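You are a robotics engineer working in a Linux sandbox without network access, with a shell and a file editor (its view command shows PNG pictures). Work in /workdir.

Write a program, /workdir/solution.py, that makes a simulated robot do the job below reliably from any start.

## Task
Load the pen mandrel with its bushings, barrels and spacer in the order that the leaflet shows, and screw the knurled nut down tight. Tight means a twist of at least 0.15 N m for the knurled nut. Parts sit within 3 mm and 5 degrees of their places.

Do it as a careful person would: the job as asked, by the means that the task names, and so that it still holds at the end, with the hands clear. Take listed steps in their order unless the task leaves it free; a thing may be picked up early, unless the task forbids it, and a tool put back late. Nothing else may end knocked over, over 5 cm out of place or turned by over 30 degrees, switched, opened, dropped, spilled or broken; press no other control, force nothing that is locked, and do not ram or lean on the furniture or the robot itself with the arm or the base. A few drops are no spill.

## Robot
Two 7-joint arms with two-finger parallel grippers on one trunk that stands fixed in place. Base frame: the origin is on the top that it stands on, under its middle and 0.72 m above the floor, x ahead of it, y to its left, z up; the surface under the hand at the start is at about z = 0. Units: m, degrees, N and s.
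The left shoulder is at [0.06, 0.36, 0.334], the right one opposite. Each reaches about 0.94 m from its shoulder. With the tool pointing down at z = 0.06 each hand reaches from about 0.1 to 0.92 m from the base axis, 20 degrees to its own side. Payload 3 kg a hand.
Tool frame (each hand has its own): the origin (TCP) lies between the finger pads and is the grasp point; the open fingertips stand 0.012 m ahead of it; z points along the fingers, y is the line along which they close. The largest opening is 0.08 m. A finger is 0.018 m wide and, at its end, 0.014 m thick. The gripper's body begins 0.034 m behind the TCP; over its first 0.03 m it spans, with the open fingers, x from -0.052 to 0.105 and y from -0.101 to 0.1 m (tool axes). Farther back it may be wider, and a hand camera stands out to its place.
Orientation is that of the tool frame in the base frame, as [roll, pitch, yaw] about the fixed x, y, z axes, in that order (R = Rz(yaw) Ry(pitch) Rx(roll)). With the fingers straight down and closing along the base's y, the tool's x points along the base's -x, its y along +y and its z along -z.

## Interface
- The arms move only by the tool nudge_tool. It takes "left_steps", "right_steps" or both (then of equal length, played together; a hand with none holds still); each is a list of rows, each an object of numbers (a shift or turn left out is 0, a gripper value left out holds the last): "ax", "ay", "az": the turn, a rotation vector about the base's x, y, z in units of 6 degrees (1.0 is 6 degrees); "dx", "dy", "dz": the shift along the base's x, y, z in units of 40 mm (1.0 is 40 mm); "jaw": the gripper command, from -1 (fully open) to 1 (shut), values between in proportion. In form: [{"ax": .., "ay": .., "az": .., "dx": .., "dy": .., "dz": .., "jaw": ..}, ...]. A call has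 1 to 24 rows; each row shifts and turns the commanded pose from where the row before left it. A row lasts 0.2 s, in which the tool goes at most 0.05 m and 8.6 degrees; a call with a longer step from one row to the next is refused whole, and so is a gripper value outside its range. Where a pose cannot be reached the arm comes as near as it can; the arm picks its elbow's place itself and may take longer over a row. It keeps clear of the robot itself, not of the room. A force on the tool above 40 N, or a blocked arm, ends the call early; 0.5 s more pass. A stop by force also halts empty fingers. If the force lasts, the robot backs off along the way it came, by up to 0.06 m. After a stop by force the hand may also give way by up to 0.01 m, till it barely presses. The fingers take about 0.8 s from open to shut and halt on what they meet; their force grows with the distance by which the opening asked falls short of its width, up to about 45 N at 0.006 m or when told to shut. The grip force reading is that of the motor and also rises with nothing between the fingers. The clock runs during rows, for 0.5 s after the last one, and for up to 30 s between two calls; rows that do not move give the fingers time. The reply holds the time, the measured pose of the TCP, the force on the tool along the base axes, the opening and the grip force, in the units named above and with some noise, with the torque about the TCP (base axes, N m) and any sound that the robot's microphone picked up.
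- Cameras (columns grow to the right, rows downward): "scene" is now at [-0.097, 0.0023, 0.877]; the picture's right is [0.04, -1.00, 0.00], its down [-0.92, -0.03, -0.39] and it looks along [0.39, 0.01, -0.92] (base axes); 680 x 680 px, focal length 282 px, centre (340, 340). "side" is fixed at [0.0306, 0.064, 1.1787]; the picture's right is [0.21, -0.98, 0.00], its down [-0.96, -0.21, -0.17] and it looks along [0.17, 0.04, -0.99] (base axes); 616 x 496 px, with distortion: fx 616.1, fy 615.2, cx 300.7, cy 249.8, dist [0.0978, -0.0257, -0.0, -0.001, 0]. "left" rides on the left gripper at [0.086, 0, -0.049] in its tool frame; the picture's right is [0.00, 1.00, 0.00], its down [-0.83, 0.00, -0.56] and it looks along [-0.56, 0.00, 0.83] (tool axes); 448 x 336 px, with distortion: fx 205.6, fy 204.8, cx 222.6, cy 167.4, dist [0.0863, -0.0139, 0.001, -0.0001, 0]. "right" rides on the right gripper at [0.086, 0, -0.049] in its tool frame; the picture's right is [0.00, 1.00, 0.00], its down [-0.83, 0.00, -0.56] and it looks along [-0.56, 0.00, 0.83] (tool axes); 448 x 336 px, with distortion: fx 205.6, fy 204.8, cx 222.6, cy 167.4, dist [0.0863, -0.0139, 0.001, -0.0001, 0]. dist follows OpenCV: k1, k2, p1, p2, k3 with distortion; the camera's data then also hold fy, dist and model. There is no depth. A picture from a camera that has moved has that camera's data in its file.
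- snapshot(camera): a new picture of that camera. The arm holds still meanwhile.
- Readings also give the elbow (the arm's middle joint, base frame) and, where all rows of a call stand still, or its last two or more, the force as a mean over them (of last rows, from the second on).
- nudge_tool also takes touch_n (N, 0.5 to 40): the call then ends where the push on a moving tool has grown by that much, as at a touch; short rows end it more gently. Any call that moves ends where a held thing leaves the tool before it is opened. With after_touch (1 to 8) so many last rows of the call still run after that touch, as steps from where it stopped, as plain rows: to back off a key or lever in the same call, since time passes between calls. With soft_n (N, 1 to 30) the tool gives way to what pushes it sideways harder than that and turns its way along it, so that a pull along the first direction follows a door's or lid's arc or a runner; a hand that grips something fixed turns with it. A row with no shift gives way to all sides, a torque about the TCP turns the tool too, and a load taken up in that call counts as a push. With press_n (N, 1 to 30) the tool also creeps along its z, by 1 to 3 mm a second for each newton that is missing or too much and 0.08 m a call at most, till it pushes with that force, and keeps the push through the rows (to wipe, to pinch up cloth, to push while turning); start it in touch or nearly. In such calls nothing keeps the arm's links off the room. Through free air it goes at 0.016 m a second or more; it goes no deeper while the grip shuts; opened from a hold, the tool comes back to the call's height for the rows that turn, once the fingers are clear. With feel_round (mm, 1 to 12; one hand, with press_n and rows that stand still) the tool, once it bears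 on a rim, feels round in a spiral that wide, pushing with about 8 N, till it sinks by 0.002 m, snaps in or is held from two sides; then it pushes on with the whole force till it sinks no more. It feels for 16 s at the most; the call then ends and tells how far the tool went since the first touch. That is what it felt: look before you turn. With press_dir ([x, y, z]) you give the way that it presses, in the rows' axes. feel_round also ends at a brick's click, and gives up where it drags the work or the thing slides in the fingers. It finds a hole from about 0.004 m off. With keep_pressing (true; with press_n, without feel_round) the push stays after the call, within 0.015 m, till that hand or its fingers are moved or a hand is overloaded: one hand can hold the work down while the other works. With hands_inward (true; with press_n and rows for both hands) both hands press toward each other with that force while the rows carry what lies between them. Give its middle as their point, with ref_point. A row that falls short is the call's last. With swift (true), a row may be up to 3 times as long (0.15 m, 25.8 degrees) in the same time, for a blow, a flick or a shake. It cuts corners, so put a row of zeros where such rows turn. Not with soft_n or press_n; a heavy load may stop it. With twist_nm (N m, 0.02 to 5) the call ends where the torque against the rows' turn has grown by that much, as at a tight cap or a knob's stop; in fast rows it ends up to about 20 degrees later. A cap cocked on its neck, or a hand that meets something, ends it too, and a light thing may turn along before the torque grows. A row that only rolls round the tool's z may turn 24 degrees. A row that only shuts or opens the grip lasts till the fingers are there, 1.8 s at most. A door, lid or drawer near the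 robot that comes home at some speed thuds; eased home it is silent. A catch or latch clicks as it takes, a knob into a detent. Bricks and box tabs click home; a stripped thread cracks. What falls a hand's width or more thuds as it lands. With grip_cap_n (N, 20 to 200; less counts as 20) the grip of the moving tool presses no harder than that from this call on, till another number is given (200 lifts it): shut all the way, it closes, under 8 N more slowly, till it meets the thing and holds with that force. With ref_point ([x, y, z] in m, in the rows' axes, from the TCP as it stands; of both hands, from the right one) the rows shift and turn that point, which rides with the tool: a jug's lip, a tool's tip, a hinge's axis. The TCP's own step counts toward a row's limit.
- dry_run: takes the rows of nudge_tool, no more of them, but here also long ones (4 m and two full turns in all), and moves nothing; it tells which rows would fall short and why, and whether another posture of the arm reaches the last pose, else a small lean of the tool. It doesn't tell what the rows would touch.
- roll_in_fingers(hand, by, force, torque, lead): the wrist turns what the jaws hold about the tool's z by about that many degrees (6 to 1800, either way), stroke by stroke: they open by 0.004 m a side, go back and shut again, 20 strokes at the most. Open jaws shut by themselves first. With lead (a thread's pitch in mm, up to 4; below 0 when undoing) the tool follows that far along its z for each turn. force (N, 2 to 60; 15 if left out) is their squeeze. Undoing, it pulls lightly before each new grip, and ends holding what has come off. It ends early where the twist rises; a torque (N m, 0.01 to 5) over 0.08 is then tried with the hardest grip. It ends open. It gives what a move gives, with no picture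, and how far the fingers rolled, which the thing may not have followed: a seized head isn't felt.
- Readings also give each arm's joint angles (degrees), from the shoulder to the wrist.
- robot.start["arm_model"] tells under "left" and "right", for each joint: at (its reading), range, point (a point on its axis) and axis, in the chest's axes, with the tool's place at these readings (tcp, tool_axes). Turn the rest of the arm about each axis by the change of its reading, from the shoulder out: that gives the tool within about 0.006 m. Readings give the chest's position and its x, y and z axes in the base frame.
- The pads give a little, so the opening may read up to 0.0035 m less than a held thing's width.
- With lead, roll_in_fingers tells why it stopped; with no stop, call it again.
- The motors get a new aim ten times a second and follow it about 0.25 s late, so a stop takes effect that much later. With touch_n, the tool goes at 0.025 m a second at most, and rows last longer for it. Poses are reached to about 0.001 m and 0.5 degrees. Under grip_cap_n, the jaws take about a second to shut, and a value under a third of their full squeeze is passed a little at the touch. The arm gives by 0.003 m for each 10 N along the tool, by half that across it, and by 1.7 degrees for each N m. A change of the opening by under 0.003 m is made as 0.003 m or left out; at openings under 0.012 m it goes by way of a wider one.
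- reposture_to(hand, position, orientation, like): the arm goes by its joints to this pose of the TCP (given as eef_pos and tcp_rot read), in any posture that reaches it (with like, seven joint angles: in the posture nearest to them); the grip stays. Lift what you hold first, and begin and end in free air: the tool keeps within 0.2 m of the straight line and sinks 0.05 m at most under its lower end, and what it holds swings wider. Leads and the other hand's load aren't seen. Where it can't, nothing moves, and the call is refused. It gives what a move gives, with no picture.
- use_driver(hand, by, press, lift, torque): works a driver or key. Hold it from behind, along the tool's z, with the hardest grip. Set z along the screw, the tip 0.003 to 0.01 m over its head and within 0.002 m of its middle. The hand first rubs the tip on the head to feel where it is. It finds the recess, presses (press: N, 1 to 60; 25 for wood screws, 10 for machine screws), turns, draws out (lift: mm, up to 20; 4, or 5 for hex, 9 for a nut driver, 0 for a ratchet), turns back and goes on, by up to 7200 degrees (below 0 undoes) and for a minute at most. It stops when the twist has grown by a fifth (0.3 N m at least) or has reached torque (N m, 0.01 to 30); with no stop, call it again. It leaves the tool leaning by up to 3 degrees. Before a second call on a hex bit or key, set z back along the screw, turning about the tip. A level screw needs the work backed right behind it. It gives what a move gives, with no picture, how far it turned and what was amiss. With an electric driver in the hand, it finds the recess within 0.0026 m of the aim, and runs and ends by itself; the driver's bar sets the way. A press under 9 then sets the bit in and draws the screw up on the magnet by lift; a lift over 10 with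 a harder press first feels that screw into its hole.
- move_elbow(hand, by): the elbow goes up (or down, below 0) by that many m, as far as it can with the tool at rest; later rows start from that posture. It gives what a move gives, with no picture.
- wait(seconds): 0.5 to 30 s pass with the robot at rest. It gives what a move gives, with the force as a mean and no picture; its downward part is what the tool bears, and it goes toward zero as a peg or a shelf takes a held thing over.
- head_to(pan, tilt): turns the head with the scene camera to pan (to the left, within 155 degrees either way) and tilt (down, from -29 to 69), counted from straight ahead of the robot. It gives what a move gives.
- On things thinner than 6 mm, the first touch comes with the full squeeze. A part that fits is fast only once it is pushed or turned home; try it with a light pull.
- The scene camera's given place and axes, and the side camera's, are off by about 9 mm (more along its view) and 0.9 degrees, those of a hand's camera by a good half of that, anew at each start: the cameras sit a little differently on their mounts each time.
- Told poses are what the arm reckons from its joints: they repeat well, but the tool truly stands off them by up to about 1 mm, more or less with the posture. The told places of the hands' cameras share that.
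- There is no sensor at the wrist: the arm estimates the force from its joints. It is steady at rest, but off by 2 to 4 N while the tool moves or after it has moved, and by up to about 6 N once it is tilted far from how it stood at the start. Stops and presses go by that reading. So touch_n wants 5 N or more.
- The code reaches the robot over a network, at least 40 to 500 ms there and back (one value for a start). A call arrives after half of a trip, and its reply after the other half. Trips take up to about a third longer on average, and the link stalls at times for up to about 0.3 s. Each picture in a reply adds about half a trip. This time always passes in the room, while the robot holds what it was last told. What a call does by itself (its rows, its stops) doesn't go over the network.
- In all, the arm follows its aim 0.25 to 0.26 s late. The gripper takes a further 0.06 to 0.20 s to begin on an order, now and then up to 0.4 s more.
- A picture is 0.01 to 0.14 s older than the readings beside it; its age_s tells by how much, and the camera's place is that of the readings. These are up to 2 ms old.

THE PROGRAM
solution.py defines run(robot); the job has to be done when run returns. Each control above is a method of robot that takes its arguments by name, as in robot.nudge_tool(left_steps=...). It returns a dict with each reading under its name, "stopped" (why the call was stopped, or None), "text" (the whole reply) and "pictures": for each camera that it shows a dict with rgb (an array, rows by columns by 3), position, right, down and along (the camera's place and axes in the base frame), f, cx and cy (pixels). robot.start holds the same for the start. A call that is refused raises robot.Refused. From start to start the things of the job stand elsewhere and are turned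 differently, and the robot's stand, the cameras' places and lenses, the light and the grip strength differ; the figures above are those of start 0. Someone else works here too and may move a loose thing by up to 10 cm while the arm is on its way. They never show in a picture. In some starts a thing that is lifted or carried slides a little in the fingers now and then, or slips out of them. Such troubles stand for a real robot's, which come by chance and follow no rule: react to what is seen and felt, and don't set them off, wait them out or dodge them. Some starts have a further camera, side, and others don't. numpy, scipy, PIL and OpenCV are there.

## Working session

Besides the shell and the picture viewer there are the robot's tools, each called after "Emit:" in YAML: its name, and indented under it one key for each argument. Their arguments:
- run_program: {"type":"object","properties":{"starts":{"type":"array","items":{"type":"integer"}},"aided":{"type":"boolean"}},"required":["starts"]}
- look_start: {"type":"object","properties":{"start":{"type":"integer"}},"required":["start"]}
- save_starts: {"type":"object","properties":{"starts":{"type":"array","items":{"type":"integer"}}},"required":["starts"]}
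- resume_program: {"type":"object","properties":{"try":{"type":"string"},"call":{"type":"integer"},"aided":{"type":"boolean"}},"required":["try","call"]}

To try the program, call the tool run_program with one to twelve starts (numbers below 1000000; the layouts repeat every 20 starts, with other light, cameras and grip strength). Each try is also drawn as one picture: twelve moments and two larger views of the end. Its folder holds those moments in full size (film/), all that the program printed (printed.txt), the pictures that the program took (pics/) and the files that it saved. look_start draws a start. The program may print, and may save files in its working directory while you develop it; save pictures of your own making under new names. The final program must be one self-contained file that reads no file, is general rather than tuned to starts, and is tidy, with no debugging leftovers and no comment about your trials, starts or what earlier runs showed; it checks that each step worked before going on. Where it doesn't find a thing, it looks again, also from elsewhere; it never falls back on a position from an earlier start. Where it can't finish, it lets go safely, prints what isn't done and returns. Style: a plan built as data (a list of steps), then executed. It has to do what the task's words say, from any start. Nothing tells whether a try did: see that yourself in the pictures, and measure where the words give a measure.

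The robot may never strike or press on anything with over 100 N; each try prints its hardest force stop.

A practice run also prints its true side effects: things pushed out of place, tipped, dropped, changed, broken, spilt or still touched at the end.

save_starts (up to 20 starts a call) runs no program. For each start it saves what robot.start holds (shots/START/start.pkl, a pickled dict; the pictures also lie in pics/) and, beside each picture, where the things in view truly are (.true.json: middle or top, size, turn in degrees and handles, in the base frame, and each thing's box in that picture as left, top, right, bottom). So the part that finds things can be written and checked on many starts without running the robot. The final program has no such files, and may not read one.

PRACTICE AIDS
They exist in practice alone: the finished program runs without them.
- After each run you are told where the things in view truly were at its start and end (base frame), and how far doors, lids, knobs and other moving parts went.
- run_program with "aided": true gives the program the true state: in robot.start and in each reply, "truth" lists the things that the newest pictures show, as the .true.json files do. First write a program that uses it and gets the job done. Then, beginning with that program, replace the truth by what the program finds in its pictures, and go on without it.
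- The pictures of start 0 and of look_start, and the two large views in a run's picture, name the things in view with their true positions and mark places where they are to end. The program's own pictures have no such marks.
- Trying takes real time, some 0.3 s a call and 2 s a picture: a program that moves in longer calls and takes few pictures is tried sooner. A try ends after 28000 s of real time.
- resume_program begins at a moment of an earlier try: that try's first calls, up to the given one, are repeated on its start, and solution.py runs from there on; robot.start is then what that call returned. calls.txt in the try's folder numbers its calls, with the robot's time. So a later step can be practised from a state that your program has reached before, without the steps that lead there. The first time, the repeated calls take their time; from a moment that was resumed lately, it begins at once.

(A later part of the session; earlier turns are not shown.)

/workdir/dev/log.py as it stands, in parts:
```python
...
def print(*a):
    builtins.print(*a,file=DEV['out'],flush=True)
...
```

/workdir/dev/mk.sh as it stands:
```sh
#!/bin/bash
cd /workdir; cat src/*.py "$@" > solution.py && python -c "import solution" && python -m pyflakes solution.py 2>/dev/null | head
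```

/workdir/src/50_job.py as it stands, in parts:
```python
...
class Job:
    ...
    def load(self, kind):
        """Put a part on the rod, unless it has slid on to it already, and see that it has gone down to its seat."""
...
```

```bash
cd /workdir; for s in 211 311 131 205; do echo "== $s"; grep -h "Could not\|BUG\|withstands" runs/058_start$s/log.txt | cut -c1-130 | uniq -c; grep -h " pick \[" runs/058_start$s/log.txt | grep -E "w 0.02[5-9]" | grep -v "w 0.02[5-9][0-9]* t .*xx" | awk '{print $1,$3,$(NF-2)}' | tr '\n' ';' | cut -c1-300; echo; done; F=1 python dev/sum.py 058_start211 108 135 f | grep -v "best_take\|choose_spot\|withdraw" | cut -c1-170 | head -32
```

```text
== 211
      1 Could not load the long walnut barrel: the right hand did not get where it was sent: stopped in row 7 (right hand): the held thing
      1 Could not load the long walnut barrel: the right hand did not get where it was sent: stopped in row 4 (right hand): the held thing
      1 Could not load the long walnut barrel: the right hand did not get where it was sent: stopped in row 6 (right hand): the held thing
      1 Could not load the short maple barrel: the short maple barrel is not as it was last seen.
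      1 The nut is down on the spacer and withstands a twist of 0.29 N m.
103 r 0.0269;104 r 0.0269;241 r 0.0279;346 r 0.0255;370 r 0.0286;

== 311
      1 The nut is down on the spacer and withstands a twist of 0.24 N m.
156 r 0.0279;244 r 0.0294;

== 131
      1 Could not load the steel bushing: the steel bushing is not as it was last seen.
      1 The nut is down on the spacer and withstands a twist of 0.21 N m.
161 r 0.0277;248 r 0.0289;

== 205
      1 Could not load the short maple barrel: the left hand did not get where it was sent: it fell short.
      1 The nut is down on the spacer and withstands a twist of 0.18 N m.
71 r 0.0252;133 r 0.0276;243 r 0.025;270 r 0.0292;

  108 nudg r put_down touch_n=12 [320.0, -27.7, 80.6] [179.8, -60.2, -119.7] F [-0.1, -2.9, 2.1] Tz -0.21 w 0.0207 t 309.8
108 HELD [0.316, -0.036, 0.062] -119.0 1 off model mm [ 4.9 -0.7  7.8]
108    SLID [3.8814 0.0106 6.7769]
  110 nudg r put_down touch_n=8 [313.6, -37.9, 45.4] [179.8, -60.2, -119.7] F [0.5, -2.4, 4.0] Tz -0.07 w 0.0207 t 312.9
  111 nudg r let_go [313.7, -37.9, 45.5] [179.8, -60.2, -119.7] F [0.6, -2.3, 4.0] Tz -0.09 w 0.0394 t 314.2
  112 nudg r put_down [330.9, -8.2, 105.7] [179.7, -60.1, -119.7] F [0.3, -1.3, 3.3] Tz -0.06 w 0.0394 t 316.1
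  114 nudg r put_down [369.8, 58.9, 254.8] [179.8, -60.1, -119.7] F [1.3, -0.2, 3.5] Tz -0.25 w 0.0394 t 318.8
  116 nudg r go [309.1, -46.3, 255.5] [-180.0, 0.2, -119.7] F [2.4, -0.9, -0.3] Tz 0.11 w 0.0394 t 324.9
  117 repo r go [309.4, -46.5, 255.1] [-180.0, 0.0, -119.6] F [1.3, 0.4, -1.3] Tz 0.16 w 0.0394 t 326.4
  118 nudg r pick [309.4, -46.5, 255.2] [-180.0, 0.0, -119.7] F [1.3, 0.4, -1.3] Tz 0.16 w 0.0394 t 327.6
  120 nudg r pick touch_n=12 [309.1, -46.4, 143.1] [179.9, 0.0, -116.7] F [0.9, -0.3, 0.5] Tz -0.02 w 0.0394 t 334.8
  122 nudg r pick touch_n=12 [309.2, -46.6, 88.3] [179.9, -0.1, -118.7] F [1.1, -1.2, 0.9] Tz 0.16 w 0.0394 t 340.4
  124 nudg r pick touch_n=12 [308.9, -46.6, 44.7] [179.9, -0.2, -118.7] F [0.8, 0.3, 1.0] Tz -0.01 w 0.0394 t 346.0
  125 nudg r pick [308.8, -46.5, 45.1] [179.9, -0.1, -118.7] F [0.5, 0.1, 0.2] Tz -0.03 w 0.0211 t 348.5
  126 nudg r pick [309.1, -46.8, 255.3] [179.9, -0.1, -118.7] F [1.6, 0.7, 0.1] Tz -0.01 w 0.0211 t 351.6
126 HELD [0.31, -0.047, 0.237] -119.0 0 off model mm [-0.3 -0.9 -0.3]
126 right reach_for_rod 9 ([0.25, 0.15, 0.16, 92.013, 0.0], gap 60 merit -1) 0.2s
  128 nudg r go [282.9, 67.8, 255.2] [179.9, 0.2, -99.9] F [1.1, 2.0, -1.8] Tz -0.12 w 0.0 t 354.6 heard: thud | row 7 SLIP
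128 Could not load the long walnut barrel: the right hand ...: row 7 SLIP.
  129 wait r recover [282.8, 67.7, 255.1] [179.9, 0.2, -100.1] F [0.8, 2.0, -2.1] Tz -0.13 w 0.0 t 357.4
  130 nudg r let_go [282.8, 67.7, 255.0] [179.9, 0.2, -100.0] F [0.7, 2.0, -2.1] Tz -0.12 w 0.034 t 358.9
  131 nudg r rise [282.8, 67.7, 255.0] [179.9, 0.2, -100.0] F [0.7, 2.0, -2.0] Tz -0.12 w 0.034 t 360.4
131 PARTS ['walnut [38, 86, 10] lean 90 s 1.28'] missing []
131 right is_on_rod 27 ([0.222, 0.075, 0.124, 69.596, 0.0], gap 22 merit -3) 0.6s
  133 nudg r go [221.2, 74.5, 254.5] [-179.9, -0.2, -110.2] F [0.2, 0.5, -0.2] Tz -0.04 w 0.034 t 364.4
  134 repo r go [221.4, 74.5, 255.6] [-179.9, -0.2, -110.2] F [2.2, 0.0, -0.8] Tz -0.1 w 0.034 t 365.9
  135 nudg r is_on_rod [221.5, 75.5, 255.4] [-179.9, -0.2, -110.2] F [1.7, 0.0, 0.2] Tz -0.08 w 0.0799 t 367.4
```

```bash
cd /workdir; dev/mk.sh; awk 'length>120' solution.py; grep -n -i "truth\|debug\|pickle\|open(\|start [0-9]\|trial\|TODO" solution.py; wc -l solution.py; rm -rf dev/src_059; cp -r src dev/src_059; cp solution.py dev/solution_059.py; md5sum solution.py
```

```text
1875 solution.py
f4967fba18ebad8a121c799fedc430ae  solution.py
```

Emit:
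run_program:
  starts: [224,225,226,227,228,229,230,231,232,233,234,235]

```text
start 224: the program ran to its end; ended at 1005 s after 414 calls; force stops 0; side effects: none; picture: runs/059_start224/film.png
truly, at the start (base frame, m): steel bushing middle [0.299, -0.01, 0.007], turned 58.0 degrees; long walnut barrel middle [0.276, 0.205, 0.027], turned 85.0 degrees; brass bushing middle [0.337, 0.074, 0.006], turned 24.0 degrees; short maple barrel middle [0.194, 0.213, 0.021], turned -120.0 degrees; steel bushing middle [0.303, 0.169, 0.007], turned -146.0 degrees; mandrel spacer middle [0.154, -0.028, 0.006], turned -135.0 degrees; knurled nut middle [0.346, 0.006, 0.007], turned 116.0 degrees; cedar turning square middle [0.605, -0.04, 0.62], turned -88.0 degrees; oak turning square middle [0.605, 0.05, 0.62], turned -91.0 degrees; cherry turning square middle [0.605, 0.13, 0.62], turned -94.0 degrees; pen mandrel leaflet middle [0.538, 0.175, 0.133], turned -84.0 degrees
truly, at the end (base frame, m): steel bushing middle [0.2, 0.1, 0.041], turned 41.0 degrees; long walnut barrel middle [0.2, 0.1, 0.074], turned 91.0 degrees; brass bushing middle [0.2, 0.1, 0.107], turned 63.0 degrees; short maple barrel middle [0.2, 0.1, 0.133], turned -178.0 degrees; steel bushing middle [0.2, 0.1, 0.161], turned -126.0 degrees; mandrel spacer middle [0.2, 0.1, 0.174], turned 121.0 degrees; knurled nut middle [0.2, 0.1, 0.187], turned -61.0 degrees
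Could not load the steel bushing: the steel bushing is not as it was last seen.
The nut is down on the spacer and withstands a twist of 0.21 N m.
The mandrel is loaded and the nut is tight.

start 225: the program ran to its end; ended at 1195 s after 494 calls; force stops 0; side effects: none; picture: runs/059_start225/film.png
truly, at the start (base frame, m): steel bushing middle [0.129, 0.038, 0.007], turned 110.0 degrees; long walnut barrel middle [0.071, -0.074, 0.027], turned -78.0 degrees; brass bushing middle [0.167, 0.192, 0.006], turned 44.0 degrees; short maple barrel middle [0.128, 0.266, 0.021], turned -136.0 degrees; steel bushing middle [0.212, -0.09, 0.007], turned -24.0 degrees; mandrel spacer middle [0.141, -0.132, 0.006], turned 166.0 degrees; knurled nut middle [0.136, -0.034, 0.007], turned 163.0 degrees; cherry turning square middle [0.605, 0.13, 0.62], turned -94.0 degrees; pen mandrel leaflet middle [0.53, 0.228, 0.133], turned -84.0 degrees; oak turning square middle [0.605, 0.05, 0.62], turned -91.0 degrees; ash turning square middle [0.605, -0.12, 0.62], turned -85.0 degrees; cedar turning square middle [0.605, -0.04, 0.62], turned -88.0 degrees
truly, at the end (base frame, m): steel bushing middle [0.2, 0.1, 0.161], turned 35.0 degrees; long walnut barrel middle [0.2, 0.1, 0.075], turned -90.0 degrees; brass bushing middle [0.2, 0.1, 0.107], turned 35.0 degrees; short maple barrel middle [0.2, 0.1, 0.133], turned -91.0 degrees; steel bushing middle [0.2, 0.1, 0.041], turned 10.0 degrees; mandrel spacer middle [0.2, 0.1, 0.174], turned -161.0 degrees; knurled nut middle [0.2, 0.1, 0.187], turned -116.0 degrees; pen mandrel leaflet middle [0.53, 0.228, 0.133], turned -84.0 degrees
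Could not load the long walnut barrel: the right hand did not get where it was sent: stopped in row 4 (right hand): the held thing left the tool; the commanded pose is now the measured one.
Could not load the brass bushing: the brass bushing is not as it was last seen.
Could not load the short maple barrel: the left hand did not get where it was sent: it fell short.
Could not load the short maple barrel: the left hand did not get where it was sent: it fell short.
The nut is down on the spacer and withstands a twist of 0.17 N m.
The mandrel is loaded and the nut is tight.

start 226: the program ran to its end; ended at 901 s after 421 calls; force stops 0; side effects: none; picture: runs/059_start226/film.png
truly, at the start (base frame, m): steel bushing middle [0.172, 0.079, 0.007], turned -114.0 degrees; long walnut barrel middle [0.2, 0.026, 0.027], turned 169.0 degrees; brass bushing middle [0.122, 0.177, 0.006], turned -31.0 degrees; short maple barrel middle [0.173, 0.164, 0.021], turned 83.0 degrees; steel bushing middle [0.104, 0.101, 0.007], turned 57.0 degrees; mandrel spacer middle [0.239, 0.061, 0.006], turned 82.0 degrees; knurled nut middle [0.338, 0.077, 0.007], turned 54.0 degrees; cedar turning square middle [0.655, 0.01, 0.62], turned -88.0 degrees; oak turning square middle [0.655, 0.1, 0.62], turned -91.0 degrees; ash turning square middle [0.655, -0.07, 0.62], turned -85.0 degrees; cherry turning square middle [0.655, 0.18, 0.62], turned -94.0 degrees; pen mandrel leaflet middle [0.546, 0.158, 0.133], turned -75.0 degrees
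truly, at the end (base frame, m): steel bushing middle [0.25, 0.15, 0.161], turned -56.0 degrees; long walnut barrel middle [0.25, 0.15, 0.075], turned -180.0 degrees; brass bushing middle [0.25, 0.15, 0.107], turned -101.0 degrees; short maple barrel middle [0.25, 0.15, 0.133], turned 90.0 degrees; steel bushing middle [0.25, 0.15, 0.041], turned 64.0 degrees; mandrel spacer middle [0.25, 0.15, 0.174], turned 65.0 degrees; knurled nut middle [0.25, 0.15, 0.187], turned -129.0 degrees
Could not start the nut on the thread: the knurled nut is not as it was last seen.
The nut is down on the spacer and withstands a twist of 0.21 N m.
The mandrel is loaded and the nut is tight.

start 227: the program ran to its end; ended at 1109 s after 497 calls; force stops 0; side effects: none; picture: runs/059_start227/film.png
truly, at the start (base frame, m): steel bushing middle [0.374, 0.218, 0.007], turned -140.0 degrees; long walnut barrel middle [0.23, 0.013, 0.027], turned -115.0 degrees; brass bushing middle [0.364, 0.334, 0.006], turned 136.0 degrees; short maple barrel middle [0.271, 0.347, 0.021], turned 56.0 degrees; steel bushing middle [0.26, -0.162, 0.007], turned 63.0 degrees; mandrel spacer middle [0.156, 0.151, 0.006], turned -21.0 degrees; knurled nut middle [0.362, 0.118, 0.007], turned 58.0 degrees; cedar turning square middle [0.655, 0.01, 0.62], turned -88.0 degrees; oak turning square middle [0.655, 0.1, 0.62], turned -91.0 degrees; ash turning square middle [0.655, -0.07, 0.62], turned -85.0 degrees; cherry turning square middle [0.655, 0.18, 0.62], turned -94.0 degrees; pen mandrel leaflet middle [0.551, 0.236, 0.133], turned -88.0 degrees
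truly, at the end (base frame, m): steel bushing middle [0.25, 0.15, 0.161], turned 142.0 degrees; long walnut barrel middle [0.25, 0.15, 0.075], turned -90.0 degrees; brass bushing middle [0.25, 0.15, 0.107], turned 136.0 degrees; short maple barrel middle [0.25, 0.15, 0.133], turned 90.0 degrees; steel bushing middle [0.25, 0.15, 0.041], turned 113.0 degrees; mandrel spacer middle [0.25, 0.15, 0.174], turned -96.0 degrees; knurled nut middle [0.25, 0.15, 0.187], turned -110.0 degrees; pen mandrel leaflet middle [0.551, 0.236, 0.133], turned -88.0 degrees
Could not load the brass bushing: the brass bushing is not as it was last seen.
Could not load the steel bushing: the right hand did not get where it was sent: stopped in row 12 (right hand): the held thing left the tool; the commanded pose is now the measured one.
The nut is down on the spacer and withstands a twist of 0.25 N m.
The mandrel is loaded and the nut is tight.

start 228: the program ran to its end; ended at 1104 s after 496 calls; force stops 0; side effects: none; picture: runs/059_start228/film.png
truly, at the start (base frame, m): steel bushing middle [0.24, 0.238, 0.007], turned -8.0 degrees; long walnut barrel middle [0.175, 0.027, 0.027], turned 55.0 degrees; brass bushing middle [0.178, 0.145, 0.006], turned 95.0 degrees; short maple barrel middle [0.345, 0.174, 0.021], turned 128.0 degrees; steel bushing middle [0.402, 0.042, 0.007], turned 54.0 degrees; mandrel spacer middle [0.189, -0.042, 0.006], turned -72.0 degrees; knurled nut middle [0.351, -0.004, 0.007], turned 142.0 degrees; cedar turning square middle [0.655, 0.01, 0.62], turned -88.0 degrees; oak turning square middle [0.655, 0.1, 0.62], turned -91.0 degrees; ash turning square middle [0.655, -0.07, 0.62], turned -85.0 degrees; cherry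 turning square middle [0.655, 0.18, 0.62], turned -94.0 degrees; pen mandrel leaflet middle [0.554, 0.062, 0.133], turned -86.0 degrees
truly, at the end (base frame, m): steel bushing middle [0.25, 0.15, 0.161], turned -53.0 degrees; long walnut barrel middle [0.25, 0.15, 0.075], turned 0.0 degrees; brass bushing middle [0.25, 0.15, 0.107], turned -127.0 degrees; short maple barrel middle [0.25, 0.15, 0.133], turned 90.0 degrees; steel bushing middle [0.25, 0.15, 0.041], turned 77.0 degrees; mandrel spacer middle [0.25, 0.15, 0.174], turned -53.0 degrees; knurled nut middle [0.25, 0.15, 0.187], turned -26.0 degrees
Could not load the brass bushing: the right hand did not get where it was sent: stopped in row 13 (right hand): the held thing left the tool; the commanded pose is now the measured one.
Could not load the brass bushing: the right hand did not get where it was sent: stopped in row 3 (right hand): the held thing left the tool; the commanded pose is now the measured one.
Could not load the short maple barrel: the right hand did not get where it was sent: stopped in row 4 (right hand): the held thing left the tool; the commanded pose is now the measured one.
Could not start the nut on the thread: the right hand did not get where it was sent: stopped in row 6 (right hand): the held thing left the tool; the commanded pose is now the measured one.
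The nut is down on the spacer and withstands a twist of 0.31 N m.
The mandrel is loaded and the nut is tight.

start 229: the program ran to its end; ended at 914 s after 421 calls; force stops 0; side effects: none; picture: runs/059_start229/film.png
truly, at the start (base frame, m): steel bushing middle [0.206, 0.038, 0.007], turned -40.0 degrees; long walnut barrel middle [0.365, 0.328, 0.027], turned 91.0 degrees; brass bushing middle [0.325, 0.151, 0.006], turned -19.0 degrees; short maple barrel middle [0.331, 0.27, 0.021], turned 58.0 degrees; steel bushing middle [0.192, 0.162, 0.007], turned 37.0 degrees; mandrel spacer middle [0.257, 0.302, 0.006], turned 121.0 degrees; knurled nut middle [0.416, 0.072, 0.007], turned -100.0 degrees; oak turning square middle [0.655, 0.1, 0.62], turned -91.0 degrees; pen mandrel leaflet middle [0.568, 0.199, 0.133], turned -95.0 degrees
truly, at the end (base frame, m): steel bushing middle [0.25, 0.15, 0.161], turned -39.0 degrees; long walnut barrel middle [0.25, 0.15, 0.075], turned 90.0 degrees; brass bushing middle [0.25, 0.15, 0.107], turned -84.0 degrees; short maple barrel middle [0.25, 0.15, 0.133], turned 89.0 degrees; steel bushing middle [0.25, 0.15, 0.041], turned 115.0 degrees; mandrel spacer middle [0.25, 0.15, 0.174], turned 144.0 degrees; knurled nut middle [0.25, 0.15, 0.187], turned 115.0 degrees
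The nut is down on the spacer and withstands a twist of 0.26 N m.
The mandrel is loaded and the nut is tight.

start 230: the program ran to its end; ended at 898 s after 414 calls; force stops 0; side effects: none; picture: runs/059_start230/film.png
truly, at the start (base frame, m): steel bushing middle [0.361, -0.023, 0.007], turned 64.0 degrees; long walnut barrel middle [0.165, 0.144, 0.027], turned -148.0 degrees; brass bushing middle [0.23, 0.283, 0.006], turned -49.0 degrees; short maple barrel middle [0.278, 0.336, 0.021], turned 84.0 degrees; steel bushing middle [0.193, -0.147, 0.007], turned 111.0 degrees; mandrel spacer middle [0.055, 0.097, 0.006], turned 168.0 degrees; knurled nut middle [0.149, -0.029, 0.007], turned 114.0 degrees; pen mandrel leaflet middle [0.536, 0.259, 0.133], turned -88.0 degrees
truly, at the end (base frame, m): steel bushing middle [0.25, 0.15, 0.041], turned 100.0 degrees; long walnut barrel middle [0.25, 0.15, 0.074], turned -88.0 degrees; brass bushing middle [0.25, 0.15, 0.107], turned -97.0 degrees; short maple barrel middle [0.25, 0.15, 0.133], turned -178.0 degrees; steel bushing middle [0.25, 0.15, 0.161], turned 101.0 degrees; mandrel spacer middle [0.25, 0.15, 0.174], turned 94.0 degrees; knurled nut middle [0.25, 0.15, 0.187], turned 180.0 degrees; pen mandrel leaflet middle [0.536, 0.259, 0.133], turned -88.0 degrees
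The nut is down on the spacer and withstands a twist of 0.15 N m.
The mandrel is loaded and the nut is tight.

start 231: the program ran to its end; ended at 1195 s after 489 calls; force stops 0; side effects: none; picture: runs/059_start231/film.png
truly, at the start (base frame, m): steel bushing middle [0.301, 0.292, 0.007], turned 67.0 degrees; long walnut barrel middle [0.096, -0.125, 0.027], turned -138.0 degrees; brass bushing middle [0.279, 0.34, 0.006], turned 151.0 degrees; short maple barrel middle [0.309, 0.381, 0.021], turned 2.0 degrees; steel bushing middle [0.277, 0.238, 0.007], turned 148.0 degrees; mandrel spacer middle [0.421, -0.038, 0.006], turned 81.0 degrees; knurled nut middle [0.123, 0.058, 0.007], turned 110.0 degrees; cedar turning square middle [0.655, 0.01, 0.62], turned -88.0 degrees; ash turning square middle [0.655, -0.07, 0.62], turned -85.0 degrees; oak turning square middle [0.655, 0.1, 0.62], turned -91.0 degrees; cherry turning square middle [0.655, 0.18, 0.62], turned -94.0 degrees; pen mandrel leaflet middle [0.56, 0.173, 0.133], turned -90.0 degrees
truly, at the end (base frame, m): steel bushing middle [0.25, 0.15, 0.041], turned 128.0 degrees; long walnut barrel middle [0.25, 0.15, 0.074], turned 92.0 degrees; brass bushing middle [0.25, 0.15, 0.107], turned 101.0 degrees; short maple barrel middle [0.25, 0.15, 0.133], turned 2.0 degrees; steel bushing middle [0.25, 0.15, 0.161], turned 101.0 degrees; mandrel spacer middle [0.25, 0.15, 0.174], turned 155.0 degrees; knurled nut middle [0.25, 0.15, 0.187], turned -100.0 degrees
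Could not load the long walnut barrel: the right hand did not get where it was sent: stopped in row 7 (right hand): the held thing left the tool; the commanded pose is now the measured one.
The nut is down on the spacer and withstands a twist of 0.23 N m.
The mandrel is loaded and the nut is tight.

start 232: the program ran to its end; ended at 1109 s after 439 calls; force stops 0; side effects: none; picture: runs/059_start232/film.png
truly, at the start (base frame, m): steel bushing middle [0.358, 0.12, 0.007], turned 126.0 degrees; long walnut barrel middle [0.202, 0.05, 0.027], turned 44.0 degrees; brass bushing middle [0.341, 0.176, 0.006], turned 178.0 degrees; short maple barrel middle [0.128, 0.122, 0.021], turned 106.0 degrees; steel bushing middle [0.347, 0.089, 0.007], turned 178.0 degrees; mandrel spacer middle [0.148, 0.209, 0.006], turned -29.0 degrees; knurled nut middle [0.427, 0.185, 0.007], turned 142.0 degrees; cedar turning square middle [0.655, 0.01, 0.62], turned -88.0 degrees; oak turning square middle [0.655, 0.1, 0.62], turned -91.0 degrees; cherry turning square middle [0.655, 0.18, 0.62], turned -94.0 degrees; pen mandrel leaflet middle [0.593, 0.26, 0.133], turned -98.0 degrees
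truly, at the end (base frame, m): steel bushing middle [0.25, 0.15, 0.161], turned -129.0 degrees; long walnut barrel middle [0.25, 0.15, 0.075], turned 90.0 degrees; brass bushing middle [0.25, 0.15, 0.107], turned 156.0 degrees; short maple barrel middle [0.25, 0.15, 0.133], turned 90.0 degrees; steel bushing middle [0.25, 0.15, 0.041], turned -174.0 degrees; mandrel spacer middle [0.25, 0.15, 0.174], turned -75.0 degrees; knurled nut middle [0.25, 0.15, 0.187], turned 1.0 degrees; pen mandrel leaflet middle [0.593, 0.26, 0.133], turned -98.0 degrees
Could not load the steel bushing: the right hand did not get where it was sent: stopped in row 4 (right hand): the held thing left the tool; the commanded pose is now the measured one.
The nut is down on the spacer and withstands a twist of 0.16 N m.
The mandrel is loaded and the nut is tight.

start 233: the program ran to its end; ended at 907 s after 411 calls; force stops 0; side effects: none; picture: runs/059_start233/film.png
truly, at the start (base frame, m): steel bushing middle [0.262, 0.457, 0.007], turned 135.0 degrees; long walnut barrel middle [0.423, 0.139, 0.027], turned 69.0 degrees; brass bushing middle [0.298, 0.234, 0.006], turned 34.0 degrees; short maple barrel middle [0.336, 0.155, 0.021], turned -145.0 degrees; steel bushing middle [0.253, 0.029, 0.007], turned 59.0 degrees; mandrel spacer middle [0.158, 0.008, 0.006], turned -165.0 degrees; knurled nut middle [0.157, 0.119, 0.007], turned 16.0 degrees; oak turning square middle [0.655, 0.1, 0.62], turned -91.0 degrees; cherry turning square middle [0.655, 0.18, 0.62], turned -94.0 degrees; pen mandrel leaflet middle [0.611, 0.08, 0.133], turned -93.0 degrees
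truly, at the end (base frame, m): steel bushing middle [0.25, 0.15, 0.161], turned -161.0 degrees; long walnut barrel middle [0.25, 0.15, 0.075], turned 90.0 degrees; brass bushing middle [0.25, 0.15, 0.107], turned 18.0 degrees; short maple barrel middle [0.25, 0.15, 0.133], turned -91.0 degrees; steel bushing middle [0.25, 0.15, 0.041], turned 99.0 degrees; mandrel spacer middle [0.25, 0.15, 0.174], turned 68.0 degrees; knurled nut middle [0.25, 0.15, 0.187], turned 173.0 degrees
Could not load the steel bushing: the steel bushing is not as it was last seen.
The nut is down on the spacer and withstands a twist of 0.27 N m.
The mandrel is loaded and the nut is tight.

start 234: the program ran to its end; ended at 1104 s after 468 calls; force stops 0; side effects: none; picture: runs/059_start234/film.png
truly, at the start (base frame, m): steel bushing middle [0.126, 0.022, 0.007], turned -123.0 degrees; long walnut barrel middle [0.263, 0.087, 0.027], turned -22.0 degrees; brass bushing middle [0.267, 0.213, 0.006], turned 131.0 degrees; short maple barrel middle [0.187, -0.166, 0.021], turned -82.0 degrees; steel bushing middle [0.195, 0.122, 0.007], turned -88.0 degrees; mandrel spacer middle [0.176, -0.295, 0.006], turned 99.0 degrees; knurled nut middle [0.143, -0.108, 0.007], turned -37.0 degrees; oak turning square middle [0.605, -0.05, 0.62], turned -91.0 degrees; cherry turning square middle [0.605, 0.03, 0.62], turned -94.0 degrees; cedar turning square middle [0.605, -0.14, 0.62], turned -88.0 degrees; ash turning square middle [0.605, -0.22, 0.62], turned -85.0 degrees; pen mandrel leaflet middle [0.552, 0.079, 0.133], turned -91.0 degrees
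truly, at the end (base frame, m): steel bushing middle [0.2, 0.0, 0.041], turned -52.0 degrees; long walnut barrel middle [0.2, 0.0, 0.074], turned 2.0 degrees; brass bushing middle [0.2, 0.0, 0.107], turned 102.0 degrees; short maple barrel middle [0.2, 0.0, 0.133], turned -88.0 degrees; steel bushing middle [0.2, 0.0, 0.161], turned -97.0 degrees; mandrel spacer middle [0.2, 0.0, 0.174], turned 91.0 degrees; knurled nut middle [0.2, 0.0, 0.187], turned 115.0 degrees; ash turning square middle [0.605, -0.22, 0.62], turned -85.0 degrees
Could not load the steel bushing: the steel bushing is not as it was last seen.
The nut is down on the spacer and withstands a twist of 0.21 N m.
The mandrel is loaded and the nut is tight.

start 235: the program ran to its end; ended at 913 s after 417 calls; force stops 0; side effects: none; picture: runs/059_start235/film.png
truly, at the start (base frame, m): steel bushing middle [0.238, -0.156, 0.007], turned -74.0 degrees; long walnut barrel middle [0.232, -0.212, 0.027], turned 143.0 degrees; brass bushing middle [0.264, 0.018, 0.006], turned -20.0 degrees; short maple barrel middle [0.196, 0.113, 0.021], turned -102.0 degrees; steel bushing middle [0.17, 0.063, 0.007], turned -162.0 degrees; mandrel spacer middle [0.293, -0.167, 0.006], turned 166.0 degrees; knurled nut middle [0.325, -0.302, 0.007], turned -72.0 degrees; oak turning square middle [0.605, -0.1, 0.62], turned -91.0 degrees; cedar turning square middle [0.605, -0.19, 0.62], turned -88.0 degrees; ash turning square middle [0.605, -0.27, 0.62], turned -85.0 degrees; pen mandrel leaflet middle [0.548, -0.023, 0.133], turned -89.0 degrees
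truly, at the end (base frame, m): steel bushing middle [0.2, -0.05, 0.161], turned -93.0 degrees; long walnut barrel middle [0.2, -0.05, 0.075], turned -179.0 degrees; brass bushing middle [0.2, -0.05, 0.107], turned 55.0 degrees; short maple barrel middle [0.2, -0.05, 0.133], turned -180.0 degrees; steel bushing middle [0.2, -0.05, 0.041], turned -95.0 degrees; mandrel spacer middle [0.2, -0.05, 0.174], turned 123.0 degrees; knurled nut middle [0.2, -0.05, 0.187], turned 92.0 degrees; ash turning square middle [0.605, -0.27, 0.62], turned -85.0 degrees
The nut is down on the spacer and withstands a twist of 0.16 N m.
The mandrel is loaded and the nut is tight.
```

View /workdir/runs/059_start230/film.png

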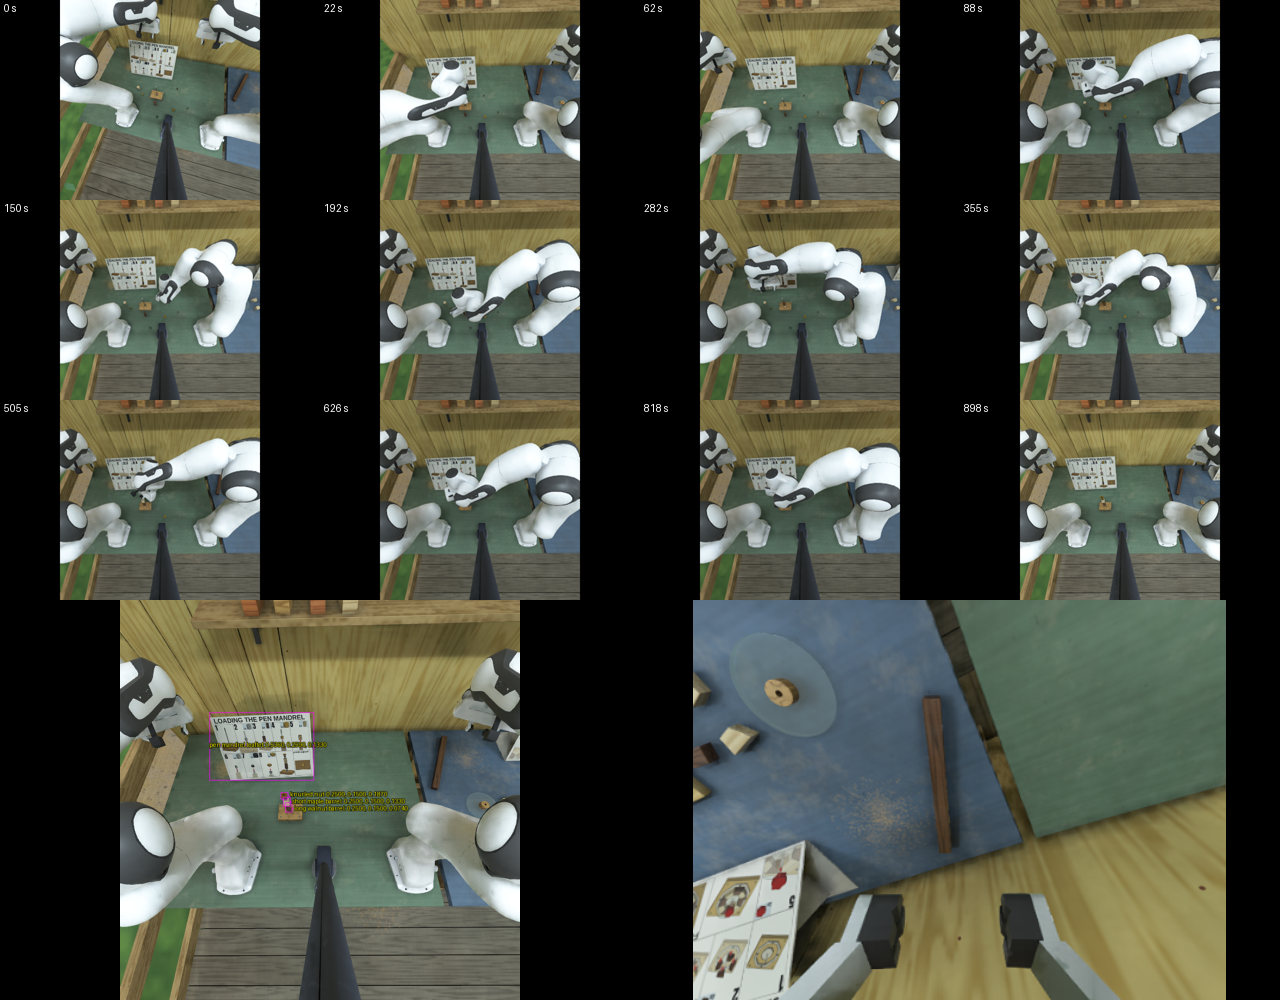

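```bash
cd /workdir; md5sum solution.py; for s in $(seq 224 235); do echo -n "$s: $(grep -c 'held thing left' runs/059_start$s/printed.txt) drops, strokes $(tail -1 runs/059_start$s/calls.txt | cut -c1-30); "; done; echo; grep -h "twists" runs/058_start205/log.txt runs/057_start217/log.txt | cut -c1-90
```

```text
f4967fba18ebad8a121c799fedc430ae  solution.py
224: 0 drops, strokes 414 1005.0 s reposture_to; 225: 1 drops, strokes 494 1194.5 s reposture_to; 226: 0 drops, strokes 421 900.9 s reposture_to; 227: 1 drops, strokes 497 1108.7 s reposture_to; 228: 4 drops, strokes 496 1104.0 s reposture_to; 229: 0 drops, strokes 421 914.3 s reposture_to; 230: 0 drops, strokes 414 897.8 s reposture_to; 231: 1 drops, strokes 489 1194.5 s reposture_to; 232: 1 drops, strokes 439 1109.1 s reposture_to; 233: 0 drops, strokes 411 907.1 s reposture_to; 234: 0 drops, strokes 468 1103.6 s reposture_to; 235: 0 drops, strokes 417 912.9 s reposture_to; 
   twists [0.23 0.25 0.19 0.1  0.04 0.1  0.17] 30.6 [ 57.8   0.3  15.3 140.3  -0.3  39.2  
   twists [0.05 0.13 0.19 0.15 0.1  0.19 0.11] 31.4 [ 67.4   0.8   5.7 140.3  -0.1  38.9  
   twists [-0.02  0.02  0.06 -0.05  0.07  0.    0.23] 31.0 [ 57.8   1.   15.2 140.3  -0.6 
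   twists [ 0.03  0.13  0.14  0.03 -0.06  0.06  0.13] 31.8 [ 51.4   1.   21.6 140.3  -0.7 
   twists [ 0.18  0.    0.11  0.15 -0.04  0.03  0.06] 31.1 [ 46.9   0.9  26.1 140.3  -0.9 
   twists [0.15 0.07 0.09 0.13 0.16 0.17 0.15] 31.7 [ 43.8   1.   29.2 140.4  -1.   38.7  
   twists [ 0.05 -0.04  0.14  0.09  0.06  0.03 -0.08] 31.3 [ 41.7   0.9  31.3 140.5  -0.7 
   twists [0.1  0.19 0.01 0.03 0.06 0.04 0.09] 31.1 [ 40.4   1.   32.6 140.3  -1.   38.9  
   twists [-0.05  0.09 -0.04  0.    0.07  0.3   0.13] 30.2 [ 39.3   1.   33.6 140.3  -1.3 
   twists [0.37 0.25 0.28 0.16 0.09 0.13 0.03] 31.3 [ 38.5   1.   34.4 140.4  -0.9  38.6  
   twists [0.19 0.28 0.38 0.21 0.24 0.1  0.09] 31.1 [ 37.9   1.   35.  140.4  -1.1  38.7  
   twists [0.06 0.32 0.27 0.29 0.27 0.11 0.03] 30.0 [ 37.5   1.   35.4 140.4  -1.2  38.6  
   twists [0.17 0.28 0.09 0.25 0.13 0.03 0.11] 37.2 [ 70.9   9.8  -1.3 127.4   0.1  42.9  
   twists [0.16 0.19 0.06 0.13 0.18 0.13 0.13] 38.1 [ 74.8  10.1  -5.3 127.7   1.4  42.1  
   twists [-0.04 -0.08  0.05  0.06  0.17  0.13  0.16] 38.1 [ 75.   10.1  -5.5 127.8   1.3 
   twists [0.08 0.16 0.08 0.17 0.1  0.18 0.02] 37.8 [ 75.   10.2  -5.4 127.7   1.1  42.2  
   twists [ 0.13  0.08  0.1   0.17  0.08 -0.02  0.1 ] 38.2 [ 75.7  10.3  -6.2 127.6   1.5 
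   twists [ 0.05 -0.02  0.07  0.09  0.1   0.02  0.05] 37.8 [ 75.7  10.2  -6.2 127.8   1.4 
   twists [0.04 0.06 0.03 0.07 0.16 0.2  0.2 ] 37.0 [ 77.   10.3  -7.5 127.7   1.8  42.2  
   twists [0.08 0.05 0.16 0.25 0.1  0.22 0.11] 37.8 [ 76.8  10.2  -7.4 127.7   1.6  42.1  
   twists [0.21 0.13 0.14 0.04 0.07 0.36 0.34] 38.4 [ 76.5  10.3  -7.  127.6   1.9  42.3  
   twists [ 0.12  0.34  0.22  0.21  0.15 -0.13  0.19] 37.5 [ 76.4  10.2  -6.9 127.6   1.6 
   twists [0.16 0.31 0.19 0.31 0.23 0.03 0.15] 37.8 [ 76.1  10.2  -6.6 127.6   1.6  42.3  
   twists [0.15 0.22 0.41 0.28 0.08 0.18 0.12] 38.2 [ 75.7  10.2  -6.1 127.7   1.2  42.2  
```

```bash
cd /workdir; python - <<'E'
import glob,pickle,re,numpy as np,collections
D=collections.defaultdict(list)
for f in sorted(glob.glob('runs/05[0-378]_start*/log.txt')):
    run=f.split('/')[1]; s=int(run.split('start')[1])
    if s%20 not in (5,11,12,17,15,3,2,19): continue
    t=open(f).read(); ff=re.findall(r'twists \[[^]]*\] ([\d.]+)',t); felt=re.findall(r'twist of ([\d.]+)',t)
    if not felt: continue
    try: v=pickle.load(open(f.replace('log.txt','views.pkl'),'rb'))['views'][-1]
    except Exception: continue
    n=[x for x in v['truth'] if 'nut' in x['name']]
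    D[s%20].append((run,'grip',float(np.median(np.array(ff,float))),'strokes',len(ff),'felt',felt[0],'yaw',n and n[0]['yaw']))
for k in sorted(D):
    for r in D[k]: print(k,*r)
E
```

```text
2 053_start222 grip 34.150000000000006 strokes 12 felt 0.18 yaw 2.0
2 057_start222 grip 33.25 strokes 12 felt 0.18 yaw 1.0
3 050_start203 grip 26.7 strokes 13 felt 0.19 yaw 180.0
3 051_start203 grip 27.0 strokes 12 felt 0.22 yaw 1.0
3 051_start303 grip 27.2 strokes 13 felt 0.18 yaw 1.0
3 057_start203 grip 26.75 strokes 12 felt 0.20 yaw 1.0
5 050_start205 grip 32.2 strokes 12 felt 0.21 yaw -91.0
5 051_start205 grip 32.05 strokes 12 felt 0.18 yaw -89.0
5 051_start305 grip 43.05 strokes 12 felt 0.30 yaw -88.0
5 057_start205 grip 31.35 strokes 12 felt 0.20 yaw -90.0
5 058_start205 grip 31.1 strokes 12 felt 0.18 yaw -90.0
11 050_start211 grip 41.0 strokes 12 felt 0.28 yaw -178.0
11 051_start211 grip 40.9 strokes 12 felt 0.29 yaw 91.0
11 051_start311 grip 26.0 strokes 12 felt 0.17 yaw -88.0
11 057_start211 grip 39.650000000000006 strokes 12 felt 0.20 yaw 2.0
11 058_start131 grip 30.3 strokes 13 felt 0.21 yaw -88.0
11 058_start211 grip 39.95 strokes 12 felt 0.29 yaw -177.0
11 058_start311 grip 25.6 strokes 13 felt 0.24 yaw -88.0
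12 053_start212 grip 41.05 strokes 12 felt 0.24 yaw 90.0
12 057_start212 grip 39.5 strokes 12 felt 0.28 yaw 90.0
15 057_start135 grip 31.45 strokes 12 felt 0.27 yaw -179.0
17 053_start217 grip 39.0 strokes 12 felt 0.20 yaw -92.0
17 057_start217 grip 37.8 strokes 12 felt 0.16 yaw -90.0
19 053_start219 grip 45.0 strokes 12 felt 0.35 yaw -179.0
19 057_start219 grip 43.7 strokes 12 felt 0.27 yaw -179.0
```

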